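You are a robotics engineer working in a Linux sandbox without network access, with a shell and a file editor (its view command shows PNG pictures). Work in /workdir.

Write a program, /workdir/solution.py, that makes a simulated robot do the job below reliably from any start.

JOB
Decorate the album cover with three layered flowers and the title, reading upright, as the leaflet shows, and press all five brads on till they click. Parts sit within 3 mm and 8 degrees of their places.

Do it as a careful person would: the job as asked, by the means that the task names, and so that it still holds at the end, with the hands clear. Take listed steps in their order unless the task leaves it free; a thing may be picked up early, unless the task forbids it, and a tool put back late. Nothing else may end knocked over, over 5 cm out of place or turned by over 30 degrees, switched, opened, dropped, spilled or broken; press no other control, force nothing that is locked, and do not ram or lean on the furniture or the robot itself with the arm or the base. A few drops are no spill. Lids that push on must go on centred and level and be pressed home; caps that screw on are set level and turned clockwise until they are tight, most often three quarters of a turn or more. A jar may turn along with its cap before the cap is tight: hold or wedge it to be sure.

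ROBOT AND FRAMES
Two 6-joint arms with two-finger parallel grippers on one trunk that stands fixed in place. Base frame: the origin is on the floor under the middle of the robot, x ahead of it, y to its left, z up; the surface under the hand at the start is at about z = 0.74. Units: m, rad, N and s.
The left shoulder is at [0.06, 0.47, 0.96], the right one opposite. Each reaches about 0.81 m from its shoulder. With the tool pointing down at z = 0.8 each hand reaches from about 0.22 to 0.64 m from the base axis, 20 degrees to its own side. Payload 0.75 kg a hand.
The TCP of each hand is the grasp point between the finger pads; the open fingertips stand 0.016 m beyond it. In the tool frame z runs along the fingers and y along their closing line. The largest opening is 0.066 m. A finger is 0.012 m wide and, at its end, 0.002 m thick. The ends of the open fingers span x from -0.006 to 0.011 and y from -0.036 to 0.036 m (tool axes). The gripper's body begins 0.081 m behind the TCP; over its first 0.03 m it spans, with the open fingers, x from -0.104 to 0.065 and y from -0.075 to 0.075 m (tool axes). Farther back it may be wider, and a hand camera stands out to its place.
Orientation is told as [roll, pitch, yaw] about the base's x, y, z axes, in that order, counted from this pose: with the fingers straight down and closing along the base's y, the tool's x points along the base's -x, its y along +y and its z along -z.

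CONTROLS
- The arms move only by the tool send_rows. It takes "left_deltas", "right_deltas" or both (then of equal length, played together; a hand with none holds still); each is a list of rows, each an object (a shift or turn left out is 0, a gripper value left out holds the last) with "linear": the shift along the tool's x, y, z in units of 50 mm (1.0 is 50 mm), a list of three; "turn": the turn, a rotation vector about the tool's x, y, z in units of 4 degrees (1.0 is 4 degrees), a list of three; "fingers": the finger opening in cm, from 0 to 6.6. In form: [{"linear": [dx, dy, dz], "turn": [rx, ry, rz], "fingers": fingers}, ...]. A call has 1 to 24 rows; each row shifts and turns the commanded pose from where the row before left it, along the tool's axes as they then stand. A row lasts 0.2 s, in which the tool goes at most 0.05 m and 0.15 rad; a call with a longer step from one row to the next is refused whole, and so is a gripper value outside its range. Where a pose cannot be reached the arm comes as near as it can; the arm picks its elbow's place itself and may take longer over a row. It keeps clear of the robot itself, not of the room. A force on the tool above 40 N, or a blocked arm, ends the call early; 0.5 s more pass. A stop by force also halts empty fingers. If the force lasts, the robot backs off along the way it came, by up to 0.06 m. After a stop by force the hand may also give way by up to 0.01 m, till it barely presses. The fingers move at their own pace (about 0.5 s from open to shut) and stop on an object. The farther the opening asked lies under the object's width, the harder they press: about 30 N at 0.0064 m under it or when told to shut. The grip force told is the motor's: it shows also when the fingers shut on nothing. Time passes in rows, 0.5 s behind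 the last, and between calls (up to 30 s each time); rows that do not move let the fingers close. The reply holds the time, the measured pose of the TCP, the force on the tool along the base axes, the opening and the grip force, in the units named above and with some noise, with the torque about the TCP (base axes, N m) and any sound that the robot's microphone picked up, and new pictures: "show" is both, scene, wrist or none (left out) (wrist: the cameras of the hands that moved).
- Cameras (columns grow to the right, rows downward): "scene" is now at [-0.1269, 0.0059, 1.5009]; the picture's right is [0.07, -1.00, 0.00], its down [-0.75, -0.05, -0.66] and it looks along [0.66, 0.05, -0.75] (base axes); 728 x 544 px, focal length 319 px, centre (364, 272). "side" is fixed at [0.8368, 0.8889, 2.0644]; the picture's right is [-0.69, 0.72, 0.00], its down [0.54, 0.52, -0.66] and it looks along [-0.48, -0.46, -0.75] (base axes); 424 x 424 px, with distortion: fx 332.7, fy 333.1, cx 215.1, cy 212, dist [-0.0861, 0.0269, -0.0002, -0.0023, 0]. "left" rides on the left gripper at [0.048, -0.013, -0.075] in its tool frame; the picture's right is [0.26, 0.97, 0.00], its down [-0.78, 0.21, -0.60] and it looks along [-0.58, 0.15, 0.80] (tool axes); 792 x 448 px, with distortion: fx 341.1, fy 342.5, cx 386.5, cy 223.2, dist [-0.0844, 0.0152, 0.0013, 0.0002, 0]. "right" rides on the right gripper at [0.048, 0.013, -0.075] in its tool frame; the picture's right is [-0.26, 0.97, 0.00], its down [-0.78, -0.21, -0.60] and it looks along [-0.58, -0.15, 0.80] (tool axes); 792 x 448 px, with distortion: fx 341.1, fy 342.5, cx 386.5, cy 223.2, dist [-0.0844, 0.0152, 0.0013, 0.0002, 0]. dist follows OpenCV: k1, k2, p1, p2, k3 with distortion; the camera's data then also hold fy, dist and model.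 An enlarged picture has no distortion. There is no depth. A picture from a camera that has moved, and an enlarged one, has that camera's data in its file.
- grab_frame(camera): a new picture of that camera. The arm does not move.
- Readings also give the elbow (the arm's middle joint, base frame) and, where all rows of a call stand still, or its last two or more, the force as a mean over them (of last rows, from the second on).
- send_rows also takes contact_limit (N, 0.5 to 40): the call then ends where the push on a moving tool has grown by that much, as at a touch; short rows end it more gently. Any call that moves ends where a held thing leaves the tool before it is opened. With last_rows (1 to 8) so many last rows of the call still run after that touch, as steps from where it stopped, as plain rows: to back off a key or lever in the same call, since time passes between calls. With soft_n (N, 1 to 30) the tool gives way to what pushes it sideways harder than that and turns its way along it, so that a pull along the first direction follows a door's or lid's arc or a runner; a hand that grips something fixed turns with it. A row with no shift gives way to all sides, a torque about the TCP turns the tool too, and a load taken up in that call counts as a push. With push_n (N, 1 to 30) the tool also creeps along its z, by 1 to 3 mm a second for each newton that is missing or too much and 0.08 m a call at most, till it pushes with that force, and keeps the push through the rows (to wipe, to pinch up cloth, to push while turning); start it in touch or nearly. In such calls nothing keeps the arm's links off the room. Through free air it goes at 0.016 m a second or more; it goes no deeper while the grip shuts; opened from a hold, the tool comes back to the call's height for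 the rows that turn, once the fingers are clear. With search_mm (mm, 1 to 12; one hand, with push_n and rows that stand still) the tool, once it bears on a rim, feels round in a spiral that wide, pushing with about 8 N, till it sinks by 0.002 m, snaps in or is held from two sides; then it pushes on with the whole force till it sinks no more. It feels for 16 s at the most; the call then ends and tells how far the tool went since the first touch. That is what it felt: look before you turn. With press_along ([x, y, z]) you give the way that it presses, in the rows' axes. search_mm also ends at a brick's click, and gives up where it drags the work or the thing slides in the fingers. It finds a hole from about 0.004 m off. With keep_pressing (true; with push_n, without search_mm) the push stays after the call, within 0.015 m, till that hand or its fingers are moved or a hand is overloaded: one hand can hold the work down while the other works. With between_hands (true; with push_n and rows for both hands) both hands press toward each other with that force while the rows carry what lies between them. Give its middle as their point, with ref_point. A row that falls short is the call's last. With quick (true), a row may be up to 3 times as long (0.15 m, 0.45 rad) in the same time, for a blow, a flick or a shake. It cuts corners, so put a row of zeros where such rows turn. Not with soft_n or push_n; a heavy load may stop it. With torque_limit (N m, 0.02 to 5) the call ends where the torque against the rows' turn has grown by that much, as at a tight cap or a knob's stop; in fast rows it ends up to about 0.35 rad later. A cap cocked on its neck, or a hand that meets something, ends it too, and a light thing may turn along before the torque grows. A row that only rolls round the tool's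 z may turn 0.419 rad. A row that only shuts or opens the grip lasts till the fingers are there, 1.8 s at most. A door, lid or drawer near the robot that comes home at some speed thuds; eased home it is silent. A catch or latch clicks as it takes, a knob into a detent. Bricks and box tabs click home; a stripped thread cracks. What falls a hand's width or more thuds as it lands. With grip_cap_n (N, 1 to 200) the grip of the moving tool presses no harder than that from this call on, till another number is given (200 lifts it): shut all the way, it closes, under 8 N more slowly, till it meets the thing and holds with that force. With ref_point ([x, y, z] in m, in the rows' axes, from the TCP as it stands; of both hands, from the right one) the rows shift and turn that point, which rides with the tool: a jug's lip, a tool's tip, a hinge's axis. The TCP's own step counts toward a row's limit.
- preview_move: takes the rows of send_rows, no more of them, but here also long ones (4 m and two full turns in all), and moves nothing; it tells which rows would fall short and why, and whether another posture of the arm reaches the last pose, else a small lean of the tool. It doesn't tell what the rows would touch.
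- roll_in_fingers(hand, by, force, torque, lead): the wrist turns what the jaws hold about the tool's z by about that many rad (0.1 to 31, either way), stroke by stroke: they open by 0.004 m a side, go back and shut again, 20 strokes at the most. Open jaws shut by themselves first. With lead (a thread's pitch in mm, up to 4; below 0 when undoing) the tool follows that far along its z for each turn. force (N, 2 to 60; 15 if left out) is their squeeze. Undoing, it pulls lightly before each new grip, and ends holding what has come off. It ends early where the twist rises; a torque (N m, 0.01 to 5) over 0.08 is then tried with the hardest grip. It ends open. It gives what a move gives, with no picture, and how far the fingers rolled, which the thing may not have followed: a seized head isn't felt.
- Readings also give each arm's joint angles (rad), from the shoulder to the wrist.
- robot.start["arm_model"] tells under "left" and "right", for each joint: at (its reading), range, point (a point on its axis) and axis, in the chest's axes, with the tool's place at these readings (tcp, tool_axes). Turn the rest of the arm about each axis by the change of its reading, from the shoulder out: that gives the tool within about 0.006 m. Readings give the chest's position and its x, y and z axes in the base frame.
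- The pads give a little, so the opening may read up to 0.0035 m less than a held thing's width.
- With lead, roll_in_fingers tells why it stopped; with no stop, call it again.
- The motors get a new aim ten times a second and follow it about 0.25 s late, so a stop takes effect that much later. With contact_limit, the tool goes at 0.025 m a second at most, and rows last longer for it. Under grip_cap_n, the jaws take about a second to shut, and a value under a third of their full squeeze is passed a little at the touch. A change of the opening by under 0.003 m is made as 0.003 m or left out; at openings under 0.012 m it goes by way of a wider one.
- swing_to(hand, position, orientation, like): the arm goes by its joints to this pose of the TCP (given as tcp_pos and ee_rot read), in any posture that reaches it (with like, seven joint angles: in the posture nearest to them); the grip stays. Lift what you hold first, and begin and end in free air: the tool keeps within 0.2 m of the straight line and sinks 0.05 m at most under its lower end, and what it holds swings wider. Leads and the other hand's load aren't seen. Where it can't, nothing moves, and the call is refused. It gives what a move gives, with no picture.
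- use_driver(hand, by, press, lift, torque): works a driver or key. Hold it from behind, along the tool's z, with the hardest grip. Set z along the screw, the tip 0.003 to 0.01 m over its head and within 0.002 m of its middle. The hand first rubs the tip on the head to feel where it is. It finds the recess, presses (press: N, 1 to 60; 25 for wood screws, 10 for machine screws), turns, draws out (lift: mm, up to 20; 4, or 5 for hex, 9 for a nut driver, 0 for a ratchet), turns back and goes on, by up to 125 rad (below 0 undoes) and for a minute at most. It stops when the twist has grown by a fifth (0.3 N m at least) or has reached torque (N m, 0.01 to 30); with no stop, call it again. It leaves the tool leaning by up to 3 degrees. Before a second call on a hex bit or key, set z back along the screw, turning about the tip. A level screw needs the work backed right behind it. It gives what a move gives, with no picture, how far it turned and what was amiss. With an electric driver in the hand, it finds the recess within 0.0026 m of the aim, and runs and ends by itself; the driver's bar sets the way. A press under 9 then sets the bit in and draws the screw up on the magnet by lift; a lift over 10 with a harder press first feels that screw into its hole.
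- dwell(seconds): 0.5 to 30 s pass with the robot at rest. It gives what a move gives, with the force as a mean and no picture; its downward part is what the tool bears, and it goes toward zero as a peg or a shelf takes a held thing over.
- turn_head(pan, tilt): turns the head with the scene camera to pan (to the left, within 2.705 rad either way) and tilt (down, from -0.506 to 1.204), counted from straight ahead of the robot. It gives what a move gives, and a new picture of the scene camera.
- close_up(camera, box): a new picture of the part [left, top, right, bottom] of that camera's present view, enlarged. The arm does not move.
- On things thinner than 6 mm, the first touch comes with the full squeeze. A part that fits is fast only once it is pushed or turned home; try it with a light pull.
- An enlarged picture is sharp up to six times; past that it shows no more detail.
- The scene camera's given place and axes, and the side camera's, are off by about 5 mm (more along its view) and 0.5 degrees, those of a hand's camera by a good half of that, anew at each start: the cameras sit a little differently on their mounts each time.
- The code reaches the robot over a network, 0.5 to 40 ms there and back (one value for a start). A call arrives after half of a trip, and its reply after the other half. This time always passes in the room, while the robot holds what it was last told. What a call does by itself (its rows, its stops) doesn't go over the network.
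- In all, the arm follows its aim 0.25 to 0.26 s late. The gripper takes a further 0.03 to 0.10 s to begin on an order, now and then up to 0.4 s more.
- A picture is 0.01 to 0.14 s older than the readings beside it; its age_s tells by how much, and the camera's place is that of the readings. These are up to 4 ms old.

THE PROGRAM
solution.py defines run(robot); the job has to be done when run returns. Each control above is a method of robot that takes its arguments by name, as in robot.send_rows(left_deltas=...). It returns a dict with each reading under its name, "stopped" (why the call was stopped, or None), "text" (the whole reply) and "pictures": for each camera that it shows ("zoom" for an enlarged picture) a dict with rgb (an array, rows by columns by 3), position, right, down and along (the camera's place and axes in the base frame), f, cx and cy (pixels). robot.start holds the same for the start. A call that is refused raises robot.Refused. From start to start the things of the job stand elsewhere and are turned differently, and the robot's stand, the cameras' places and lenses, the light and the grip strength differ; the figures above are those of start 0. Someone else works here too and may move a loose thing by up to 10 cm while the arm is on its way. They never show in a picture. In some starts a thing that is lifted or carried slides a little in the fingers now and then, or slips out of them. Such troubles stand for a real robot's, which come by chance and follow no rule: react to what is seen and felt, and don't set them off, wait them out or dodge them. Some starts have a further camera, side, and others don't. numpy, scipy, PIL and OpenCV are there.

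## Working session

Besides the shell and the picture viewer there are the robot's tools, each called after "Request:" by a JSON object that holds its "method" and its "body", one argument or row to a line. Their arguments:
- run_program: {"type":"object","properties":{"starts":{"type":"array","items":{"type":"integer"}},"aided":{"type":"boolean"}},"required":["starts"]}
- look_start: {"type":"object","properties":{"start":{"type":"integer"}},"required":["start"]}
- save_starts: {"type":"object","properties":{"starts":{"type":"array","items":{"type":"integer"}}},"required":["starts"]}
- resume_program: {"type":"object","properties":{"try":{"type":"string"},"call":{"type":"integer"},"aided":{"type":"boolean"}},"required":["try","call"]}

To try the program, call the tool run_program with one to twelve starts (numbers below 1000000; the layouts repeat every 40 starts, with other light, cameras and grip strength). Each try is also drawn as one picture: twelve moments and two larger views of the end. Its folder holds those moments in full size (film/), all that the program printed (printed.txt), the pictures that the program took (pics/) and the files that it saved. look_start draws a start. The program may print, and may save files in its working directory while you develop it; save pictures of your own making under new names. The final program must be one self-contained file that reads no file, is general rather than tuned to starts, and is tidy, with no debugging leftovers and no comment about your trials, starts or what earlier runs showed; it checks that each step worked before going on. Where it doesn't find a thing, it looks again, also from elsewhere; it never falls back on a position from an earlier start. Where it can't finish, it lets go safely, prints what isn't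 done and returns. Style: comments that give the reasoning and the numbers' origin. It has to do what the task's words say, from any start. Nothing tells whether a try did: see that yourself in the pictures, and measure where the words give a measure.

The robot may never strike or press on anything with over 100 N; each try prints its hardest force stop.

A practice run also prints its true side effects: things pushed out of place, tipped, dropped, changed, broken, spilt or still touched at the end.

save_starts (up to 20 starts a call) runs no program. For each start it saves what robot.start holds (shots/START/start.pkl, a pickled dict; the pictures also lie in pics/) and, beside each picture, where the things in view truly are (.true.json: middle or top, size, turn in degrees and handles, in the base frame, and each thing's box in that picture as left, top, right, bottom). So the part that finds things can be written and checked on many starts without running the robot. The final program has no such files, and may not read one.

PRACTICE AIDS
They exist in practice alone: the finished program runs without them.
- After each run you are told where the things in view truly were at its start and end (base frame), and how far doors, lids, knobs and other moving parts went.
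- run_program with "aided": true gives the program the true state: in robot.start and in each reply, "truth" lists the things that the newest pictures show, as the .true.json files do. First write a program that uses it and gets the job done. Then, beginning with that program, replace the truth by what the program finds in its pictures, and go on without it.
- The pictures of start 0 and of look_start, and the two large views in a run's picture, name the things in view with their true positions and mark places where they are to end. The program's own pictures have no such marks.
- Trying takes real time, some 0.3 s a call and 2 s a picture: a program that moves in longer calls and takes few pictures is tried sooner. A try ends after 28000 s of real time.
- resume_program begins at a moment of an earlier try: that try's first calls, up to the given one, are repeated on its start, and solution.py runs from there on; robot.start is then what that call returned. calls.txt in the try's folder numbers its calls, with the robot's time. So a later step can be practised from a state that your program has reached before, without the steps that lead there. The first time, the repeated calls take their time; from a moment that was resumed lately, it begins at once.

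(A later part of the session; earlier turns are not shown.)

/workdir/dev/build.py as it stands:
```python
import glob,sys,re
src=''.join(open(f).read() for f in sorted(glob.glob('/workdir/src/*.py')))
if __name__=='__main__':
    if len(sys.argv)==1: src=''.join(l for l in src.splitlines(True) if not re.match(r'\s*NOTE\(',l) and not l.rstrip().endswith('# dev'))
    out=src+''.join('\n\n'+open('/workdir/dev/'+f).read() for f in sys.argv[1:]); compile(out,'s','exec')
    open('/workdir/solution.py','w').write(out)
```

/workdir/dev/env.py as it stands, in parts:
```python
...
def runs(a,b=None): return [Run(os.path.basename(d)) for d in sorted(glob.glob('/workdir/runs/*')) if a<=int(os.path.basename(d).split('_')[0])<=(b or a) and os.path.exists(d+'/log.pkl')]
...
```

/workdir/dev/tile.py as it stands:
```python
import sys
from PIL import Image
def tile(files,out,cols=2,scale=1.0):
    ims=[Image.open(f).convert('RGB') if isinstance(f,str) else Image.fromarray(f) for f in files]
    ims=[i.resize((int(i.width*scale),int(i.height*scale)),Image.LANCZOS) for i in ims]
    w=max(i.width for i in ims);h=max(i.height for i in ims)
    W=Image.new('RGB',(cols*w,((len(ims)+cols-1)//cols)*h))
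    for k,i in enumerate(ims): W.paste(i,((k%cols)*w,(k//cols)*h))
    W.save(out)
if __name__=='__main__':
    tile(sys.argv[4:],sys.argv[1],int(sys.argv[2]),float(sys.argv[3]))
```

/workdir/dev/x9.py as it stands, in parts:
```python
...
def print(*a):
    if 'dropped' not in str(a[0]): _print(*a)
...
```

Request:
{"method": "run_program", "body": {
  "starts": [421,358,341,38,61,78],
  "aided": true
}}

```text
start 421: the program ran to its end; ended at 416 s after 171 calls; force stops 0; side effects: none; picture: runs/035_start421/film.png
truly, at the start (base frame, m): large paper rosette middle [0.545, 0.245, 0.772], turned -90.0 degrees; large paper rosette middle [0.365, 0.245, 0.772], turned -90.0 degrees; large paper rosette middle [0.455, 0.245, 0.772], turned -90.0 degrees; medium paper rosette middle [0.365, 0.155, 0.772], turned -90.0 degrees; medium paper rosette middle [0.455, 0.155, 0.772], turned -90.0 degrees; medium paper rosette middle [0.545, 0.155, 0.772], turned -90.0 degrees; small paper rosette middle [0.455, -0.27, 0.772], turned -90.0 degrees; small paper rosette middle [0.545, -0.27, 0.772], turned -90.0 degrees; small paper rosette middle [0.365, -0.27, 0.772], turned -90.0 degrees; title plate middle [0.35, -0.02, 0.77], turned -90.0 degrees; copper brad middle [0.386, -0.146, 0.763], turned 154.0 degrees; copper brad middle [0.645, -0.092, 0.745], turned 61.0 degrees; copper brad middle [0.344, -0.347, 0.763], turned -1.0 degrees; copper brad middle [0.338, -0.121, 0.763], turned 107.0 degrees; copper brad middle [0.647, -0.295, 0.745], turned -112.0 degrees; cover project board middle [0.465, -0.02, 0.757], turned -90.0 degrees
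truly, at the end (base frame, m): large paper rosette middle [0.545, 0.245, 0.772], turned -90.0 degrees; large paper rosette middle [0.365, 0.245, 0.772], turned -90.0 degrees; large paper rosette middle [0.455, 0.245, 0.772], turned -90.0 degrees; medium paper rosette middle [0.365, 0.155, 0.772], turned -90.0 degrees; medium paper rosette middle [0.455, 0.155, 0.772], turned -90.0 degrees; medium paper rosette middle [0.545, 0.155, 0.772], turned -90.0 degrees; small paper rosette middle [0.455, -0.27, 0.772], turned -90.0 degrees; small paper rosette middle [0.545, -0.27, 0.772], turned -90.0 degrees; small paper rosette middle [0.365, -0.27, 0.772], turned -90.0 degrees; title plate middle [0.35, -0.02, 0.77], turned -90.0 degrees; copper brad middle [0.344, -0.347, 0.763], turned -1.0 degrees; copper brad middle [0.338, -0.121, 0.763], turned 107.0 degrees; copper brad middle [0.427, 0.003, 0.766], turned -25.0 degrees; cloth middle [0.674, 0.483, 0.746], its own corners [[0.536, 0.586, 0.743], [0.535, 0.378, 0.745], [0.825, 0.403, 0.741], [0.811, 0.542, 0.741]], 59% lying open
move right 19.6 [ 181.9 -275.4  -13. ] 2 tilt 18.0 18.0 False
move left 13.8 [-42.6  17.5   8. ] 2 tilt 40.0 -48.0 False
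move left 8.9 [-51.  213.1   7. ] 1 tilt 40.0 -48.0 False
OK [-38.7  22.5   8. ]
move right 26.2 [180.1 -71.5 -13. ] 0 tilt -35.0 -35.0 False
OK [-120.1   79.9    5. ]
real 1096 cpu 277 {'swing_to': [9, 35], 'turn_head+pic': [1, 3], 'close_up+pic': [24, 21], 'send_rows': [111, 412], 'send_rows+pic': [26, 66]}

start 358: the program ran to its end; ended at 210 s after 87 calls; force stops 0; side effects: none; picture: runs/035_start358/film.png
truly, at the start (base frame, m): large paper rosette middle [0.545, 0.245, 0.772], turned -90.0 degrees; large paper rosette middle [0.365, 0.245, 0.772], turned -90.0 degrees; large paper rosette middle [0.455, 0.245, 0.772], turned -90.0 degrees; medium paper rosette middle [0.365, 0.155, 0.772], turned -90.0 degrees; medium paper rosette middle [0.455, 0.155, 0.772], turned -90.0 degrees; medium paper rosette middle [0.545, 0.155, 0.772], turned -90.0 degrees; small paper rosette middle [0.455, -0.27, 0.772], turned -90.0 degrees; small paper rosette middle [0.545, -0.27, 0.772], turned -90.0 degrees; small paper rosette middle [0.365, -0.27, 0.772], turned -90.0 degrees; title plate middle [0.35, -0.02, 0.77], turned -90.0 degrees; copper brad middle [0.308, -0.085, 0.763], turned -61.0 degrees; copper brad middle [0.355, -0.294, 0.763], turned 85.0 degrees; copper brad middle [0.647, -0.092, 0.745], turned 4.0 degrees; copper brad middle [0.618, -0.308, 0.763], turned 125.0 degrees; copper brad middle [0.463, -0.237, 0.763], turned -42.0 degrees; cover project board middle [0.465, -0.02, 0.757], turned -90.0 degrees
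truly, at the end (base frame, m): large paper rosette middle [0.545, 0.245, 0.772], turned -90.0 degrees; large paper rosette middle [0.365, 0.245, 0.772], turned -90.0 degrees; large paper rosette middle [0.455, 0.245, 0.772], turned -90.0 degrees; medium paper rosette middle [0.365, 0.155, 0.772], turned -90.0 degrees; medium paper rosette middle [0.455, 0.155, 0.772], turned -90.0 degrees; medium paper rosette middle [0.545, 0.155, 0.772], turned -90.0 degrees; small paper rosette middle [0.455, -0.27, 0.772], turned -90.0 degrees; small paper rosette middle [0.545, -0.27, 0.772], turned -90.0 degrees; small paper rosette middle [0.365, -0.27, 0.772], turned -90.0 degrees; title plate middle [0.35, -0.02, 0.77], turned -90.0 degrees; copper brad middle [0.355, -0.294, 0.763], turned 85.0 degrees; copper brad middle [0.424, -0.001, 0.766], turned -13.0 degrees; copper brad middle [0.618, -0.308, 0.763], turned 125.0 degrees; copper brad middle [0.463, -0.237, 0.763], turned -42.0 degrees; cloth middle [0.674, 0.483, 0.746], its own corners [[0.536, 0.585, 0.743], [0.535, 0.378, 0.745], [0.825, 0.403, 0.741], [0.812, 0.541, 0.741]], 59% lying open
move right 22.6 [182.6 -71.6 -13. ] 0 tilt -35.0 -35.0 False
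OK [-41.2  18.9   8. ]
real 681 cpu 156 {'swing_to': [6, 27], 'turn_head+pic': [1, 3], 'close_up+pic': [18, 18], 'send_rows': [48, 186], 'send_rows+pic': [14, 36]}

start 341: the program ran to its end; ended at 399 s after 164 calls; force stops 0; side effects: none; picture: runs/035_start341/film.png
truly, at the start (base frame, m): large paper rosette middle [0.545, 0.245, 0.772], turned -90.0 degrees; large paper rosette middle [0.365, 0.245, 0.772], turned -90.0 degrees; large paper rosette middle [0.455, 0.245, 0.772], turned -90.0 degrees; medium paper rosette middle [0.365, 0.155, 0.772], turned -90.0 degrees; medium paper rosette middle [0.455, 0.155, 0.772], turned -90.0 degrees; medium paper rosette middle [0.545, 0.155, 0.772], turned -90.0 degrees; small paper rosette middle [0.455, -0.27, 0.772], turned -90.0 degrees; small paper rosette middle [0.545, -0.27, 0.772], turned -90.0 degrees; small paper rosette middle [0.365, -0.27, 0.772], turned -90.0 degrees; title plate middle [0.35, -0.02, 0.77], turned -90.0 degrees; copper brad middle [0.386, -0.146, 0.763], turned 154.0 degrees; copper brad middle [0.645, -0.092, 0.745], turned 61.0 degrees; copper brad middle [0.344, -0.347, 0.763], turned -1.0 degrees; copper brad middle [0.338, -0.121, 0.763], turned 107.0 degrees; copper brad middle [0.647, -0.295, 0.745], turned -112.0 degrees; cover project board middle [0.465, -0.02, 0.757], turned -90.0 degrees
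truly, at the end (base frame, m): large paper rosette middle [0.545, 0.245, 0.772], turned -90.0 degrees; large paper rosette middle [0.365, 0.245, 0.772], turned -90.0 degrees; large paper rosette middle [0.455, 0.245, 0.772], turned -90.0 degrees; medium paper rosette middle [0.365, 0.155, 0.772], turned -90.0 degrees; medium paper rosette middle [0.455, 0.155, 0.772], turned -90.0 degrees; medium paper rosette middle [0.545, 0.155, 0.772], turned -90.0 degrees; small paper rosette middle [0.455, -0.27, 0.772], turned -90.0 degrees; small paper rosette middle [0.545, -0.27, 0.772], turned -90.0 degrees; small paper rosette middle [0.365, -0.27, 0.772], turned -90.0 degrees; title plate middle [0.35, -0.02, 0.77], turned -90.0 degrees; copper brad middle [0.344, -0.347, 0.763], turned -1.0 degrees; copper brad middle [0.484, -0.322, 0.763], turned -170.0 degrees; cloth middle [0.674, 0.483, 0.746], its own corners [[0.536, 0.586, 0.743], [0.535, 0.378, 0.745], [0.825, 0.403, 0.741], [0.811, 0.542, 0.741]], 59% lying open
move right 19.6 [ 182.1 -275.6  -13. ] 2 tilt 18.0 18.0 False
move right 13.8 [-43.1  19.7   8. ] 2 tilt 40.0 -48.0 False
move right 9.0 [  17.4 -301.6    7. ] 1 tilt 40.0 -48.0 False
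OK [  18.6 -302.4    5. ]
move right 25.2 [180.3 -71.4 -13. ] 0 tilt -32.0 -32.0 False
OK [-44.3  18.    8. ]
real 1037 cpu 250 {'swing_to': [8, 27], 'turn_head+pic': [1, 2], 'close_up+pic': [24, 20], 'send_rows': [105, 395], 'send_rows+pic': [26, 64]}

start 38: the program ran to its end; ended at 216 s after 89 calls; force stops 0; side effects: none; picture: runs/035_start38/film.png
truly, at the start (base frame, m): large paper rosette middle [0.545, 0.245, 0.772], turned -90.0 degrees; large paper rosette middle [0.365, 0.245, 0.772], turned -90.0 degrees; large paper rosette middle [0.455, 0.245, 0.772], turned -90.0 degrees; medium paper rosette middle [0.365, 0.155, 0.772], turned -90.0 degrees; medium paper rosette middle [0.455, 0.155, 0.772], turned -90.0 degrees; medium paper rosette middle [0.545, 0.155, 0.772], turned -90.0 degrees; small paper rosette middle [0.455, -0.27, 0.772], turned -90.0 degrees; small paper rosette middle [0.545, -0.27, 0.772], turned -90.0 degrees; small paper rosette middle [0.365, -0.27, 0.772], turned -90.0 degrees; title plate middle [0.35, -0.02, 0.77], turned -90.0 degrees; copper brad middle [0.308, -0.085, 0.763], turned -61.0 degrees; copper brad middle [0.355, -0.294, 0.763], turned 85.0 degrees; copper brad middle [0.647, -0.092, 0.745], turned 4.0 degrees; copper brad middle [0.618, -0.308, 0.763], turned 125.0 degrees; copper brad middle [0.463, -0.237, 0.763], turned -42.0 degrees; cover project board middle [0.465, -0.02, 0.757], turned -90.0 degrees
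truly, at the end (base frame, m): large paper rosette middle [0.545, 0.245, 0.772], turned -90.0 degrees; large paper rosette middle [0.365, 0.245, 0.772], turned -90.0 degrees; large paper rosette middle [0.455, 0.245, 0.772], turned -90.0 degrees; medium paper rosette middle [0.365, 0.155, 0.772], turned -90.0 degrees; medium paper rosette middle [0.455, 0.155, 0.772], turned -90.0 degrees; medium paper rosette middle [0.545, 0.155, 0.772], turned -90.0 degrees; small paper rosette middle [0.455, -0.27, 0.772], turned -90.0 degrees; small paper rosette middle [0.545, -0.27, 0.772], turned -90.0 degrees; small paper rosette middle [0.365, -0.27, 0.772], turned -90.0 degrees; title plate middle [0.35, -0.02, 0.77], turned -90.0 degrees; copper brad middle [0.355, -0.294, 0.763], turned 85.0 degrees; copper brad middle [0.421, -0.001, 0.766], turned -16.0 degrees; copper brad middle [0.618, -0.308, 0.763], turned 125.0 degrees; copper brad middle [0.463, -0.237, 0.763], turned -42.0 degrees; cloth middle [0.674, 0.483, 0.746], its own corners [[0.536, 0.586, 0.743], [0.535, 0.378, 0.745], [0.825, 0.403, 0.741], [0.811, 0.542, 0.741]], 59% lying open
move right 22.2 [182.4 -71.5 -13. ] 0 tilt -35.0 -35.0 False
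OK [-44.4  19.1   8. ]
real 659 cpu 152 {'swing_to': [6, 25], 'turn_head+pic': [1, 3], 'close_up+pic': [18, 16], 'send_rows': [50, 204], 'send_rows+pic': [14, 36]}

start 61: the program ran to its end; ended at 413 s after 173 calls; force stops 0; side effects: none; picture: runs/035_start61/film.png
truly, at the start (base frame, m): large paper rosette middle [0.545, 0.245, 0.772], turned -90.0 degrees; large paper rosette middle [0.365, 0.245, 0.772], turned -90.0 degrees; large paper rosette middle [0.455, 0.245, 0.772], turned -90.0 degrees; medium paper rosette middle [0.365, 0.155, 0.772], turned -90.0 degrees; medium paper rosette middle [0.455, 0.155, 0.772], turned -90.0 degrees; medium paper rosette middle [0.545, 0.155, 0.772], turned -90.0 degrees; small paper rosette middle [0.455, -0.27, 0.772], turned -90.0 degrees; small paper rosette middle [0.545, -0.27, 0.772], turned -90.0 degrees; small paper rosette middle [0.365, -0.27, 0.772], turned -90.0 degrees; title plate middle [0.35, -0.02, 0.77], turned -90.0 degrees; copper brad middle [0.386, -0.146, 0.763], turned 154.0 degrees; copper brad middle [0.645, -0.092, 0.745], turned 61.0 degrees; copper brad middle [0.344, -0.347, 0.763], turned -1.0 degrees; copper brad middle [0.338, -0.121, 0.763], turned 106.0 degrees; copper brad middle [0.647, -0.295, 0.745], turned -112.0 degrees; cover project board middle [0.465, -0.02, 0.757], turned -90.0 degrees
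truly, at the end (base frame, m): large paper rosette middle [0.545, 0.245, 0.772], turned -90.0 degrees; large paper rosette middle [0.365, 0.245, 0.772], turned -90.0 degrees; large paper rosette middle [0.455, 0.245, 0.772], turned -90.0 degrees; medium paper rosette middle [0.365, 0.155, 0.772], turned -90.0 degrees; medium paper rosette middle [0.455, 0.155, 0.772], turned -90.0 degrees; medium paper rosette middle [0.545, 0.155, 0.772], turned -90.0 degrees; small paper rosette middle [0.455, -0.27, 0.772], turned -90.0 degrees; small paper rosette middle [0.545, -0.27, 0.772], turned -90.0 degrees; small paper rosette middle [0.365, -0.27, 0.772], turned -90.0 degrees; title plate middle [0.35, -0.02, 0.77], turned -90.0 degrees; copper brad middle [0.342, 0.058, 0.763], turned 49.0 degrees; copper brad middle [0.344, -0.347, 0.763], turned -1.0 degrees; copper brad middle [0.338, -0.121, 0.763], turned 106.0 degrees; copper brad middle [0.426, 0.003, 0.766], turned -25.0 degrees; cloth middle [0.674, 0.483, 0.746], its own corners [[0.536, 0.585, 0.743], [0.535, 0.378, 0.745], [0.825, 0.403, 0.741], [0.812, 0.541, 0.741]], 59% lying open
move right 19.6 [ 181.9 -275.5  -13. ] 2 tilt 18.0 18.0 False
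move left 13.8 [-40.7  19.8   8. ] 2 tilt 40.0 -48.0 False
move left 8.9 [-50.9 214.7   7. ] 1 tilt 40.0 -48.0 False
OK [-39.4  23.3   8. ]
move right 24.7 [180.6 -71.5 -13. ] 0 tilt -35.0 -35.0 False
OK [-122.8   77.8    5. ]
real 1096 cpu 266 {'swing_to': [9, 35], 'turn_head+pic': [1, 3], 'close_up+pic': [24, 22], 'send_rows': [113, 409], 'send_rows+pic': [26, 71]}

start 78: the program ran to its end; ended at 210 s after 85 calls; force stops 0; side effects: none; picture: runs/035_start78/film.png
truly, at the start (base frame, m): large paper rosette middle [0.545, 0.245, 0.772], turned -90.0 degrees; large paper rosette middle [0.365, 0.245, 0.772], turned -90.0 degrees; large paper rosette middle [0.455, 0.245, 0.772], turned -90.0 degrees; medium paper rosette middle [0.365, 0.155, 0.772], turned -90.0 degrees; medium paper rosette middle [0.455, 0.155, 0.772], turned -90.0 degrees; medium paper rosette middle [0.545, 0.155, 0.772], turned -90.0 degrees; small paper rosette middle [0.455, -0.27, 0.772], turned -90.0 degrees; small paper rosette middle [0.545, -0.27, 0.772], turned -90.0 degrees; small paper rosette middle [0.365, -0.27, 0.772], turned -90.0 degrees; title plate middle [0.35, -0.02, 0.77], turned -90.0 degrees; copper brad middle [0.308, -0.085, 0.763], turned -61.0 degrees; copper brad middle [0.355, -0.294, 0.763], turned 85.0 degrees; copper brad middle [0.647, -0.092, 0.745], turned 4.0 degrees; copper brad middle [0.618, -0.308, 0.763], turned 125.0 degrees; copper brad middle [0.463, -0.237, 0.763], turned -42.0 degrees; cover project board middle [0.465, -0.02, 0.757], turned -90.0 degrees
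truly, at the end (base frame, m): large paper rosette middle [0.545, 0.245, 0.772], turned -90.0 degrees; large paper rosette middle [0.365, 0.245, 0.772], turned -90.0 degrees; large paper rosette middle [0.455, 0.245, 0.772], turned -90.0 degrees; medium paper rosette middle [0.365, 0.155, 0.772], turned -90.0 degrees; medium paper rosette middle [0.455, 0.155, 0.772], turned -90.0 degrees; medium paper rosette middle [0.545, 0.155, 0.772], turned -90.0 degrees; small paper rosette middle [0.455, -0.27, 0.772], turned -90.0 degrees; small paper rosette middle [0.545, -0.27, 0.772], turned -90.0 degrees; small paper rosette middle [0.365, -0.27, 0.772], turned -90.0 degrees; title plate middle [0.35, -0.02, 0.77], turned -90.0 degrees; copper brad middle [0.308, -0.085, 0.763], turned -61.0 degrees; copper brad middle [0.355, -0.294, 0.763], turned 85.0 degrees; copper brad middle [0.618, -0.308, 0.763], turned 125.0 degrees; copper brad middle [0.463, -0.237, 0.763], turned -42.0 degrees; cloth middle [0.674, 0.483, 0.746], its own corners [[0.536, 0.585, 0.743], [0.535, 0.378, 0.745], [0.825, 0.403, 0.741], [0.812, 0.541, 0.741]], 59% lying open
move right 22.1 [182.4 -71.5 -13. ] 0 tilt -35.0 -35.0 False
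OK [-123.    80.2    5. ]
real 724 cpu 171 {'swing_to': [6, 25], 'turn_head+pic': [1, 2], 'close_up+pic': [18, 17], 'send_rows': [46, 190], 'send_rows+pic': [14, 35]}
```

```bash
cd /workdir/dev; sed -i 's/runs(25,33)/runs(35,35)/' t46.py; python t46.py; python - <<'E'
from env import *
for r in runs(35,35):
    f=max(norm(d['reply'].get(h+'_force',[0])) for d in r['call'] for h in ('left','right')); print(r.start,'max force',round(f,1))
E
```

```text
035_start341 144 25 (-170, -32) [190.2 -70.8  -9. ] [-0.1 -0.5 -0.1] [-0.3 -0.4 -0.7] 13.3 1 1.188 []
035_start358 67 23 (-165, -35) [192.1 -70.3  -8.6] [ 0.5 -0.3  0.3] [ 0.3 -0.2  0.2] 12.4 2 1.154 []
035_start38 68 22 (-165, -35) [191.9 -70.2  -8.6] [-0.5  0.3  0.5] [ 0.2 -0.1  0.5] 12.9 3 1.155 []
035_start421 151 26 (-165, -35) [189.7 -70.2  -8.6] [-0.6  0.6  0.8] [0.5 0.6 1.6] 12.4 3 1.149 []
035_start61 153 25 (-165, -35) [190.1 -70.2  -8.6] [ 0.6 -0.   0.8] [ 0.7 -0.1  0.8] 12.8 2 1.14 []
035_start78 65 22 (-165, -35) [192.  -70.2  -8.6] [-0.   0.1 -0.1] [-0.1  0.3 -0. ] 12.8 1 1.147 []
341 max force 12.1
358 max force 14.0
38 max force 12.1
421 max force 11.7
61 max force 15.0
78 max force 12.7
```

```bash
cd /workdir; python dev/build.py; cp solution.py dev/final_036.py; cp -r src dev/src_036; wc -l solution.py; grep -n "NOTE\|# dev\|pickle\|open(\|truth" solution.py; awk 'length>110' solution.py | wc -l; python -c "import solution; print('ok')"; diff dev/final_034.py solution.py | wc -l
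```

```text
1805 solution.py
0
ok
27
```

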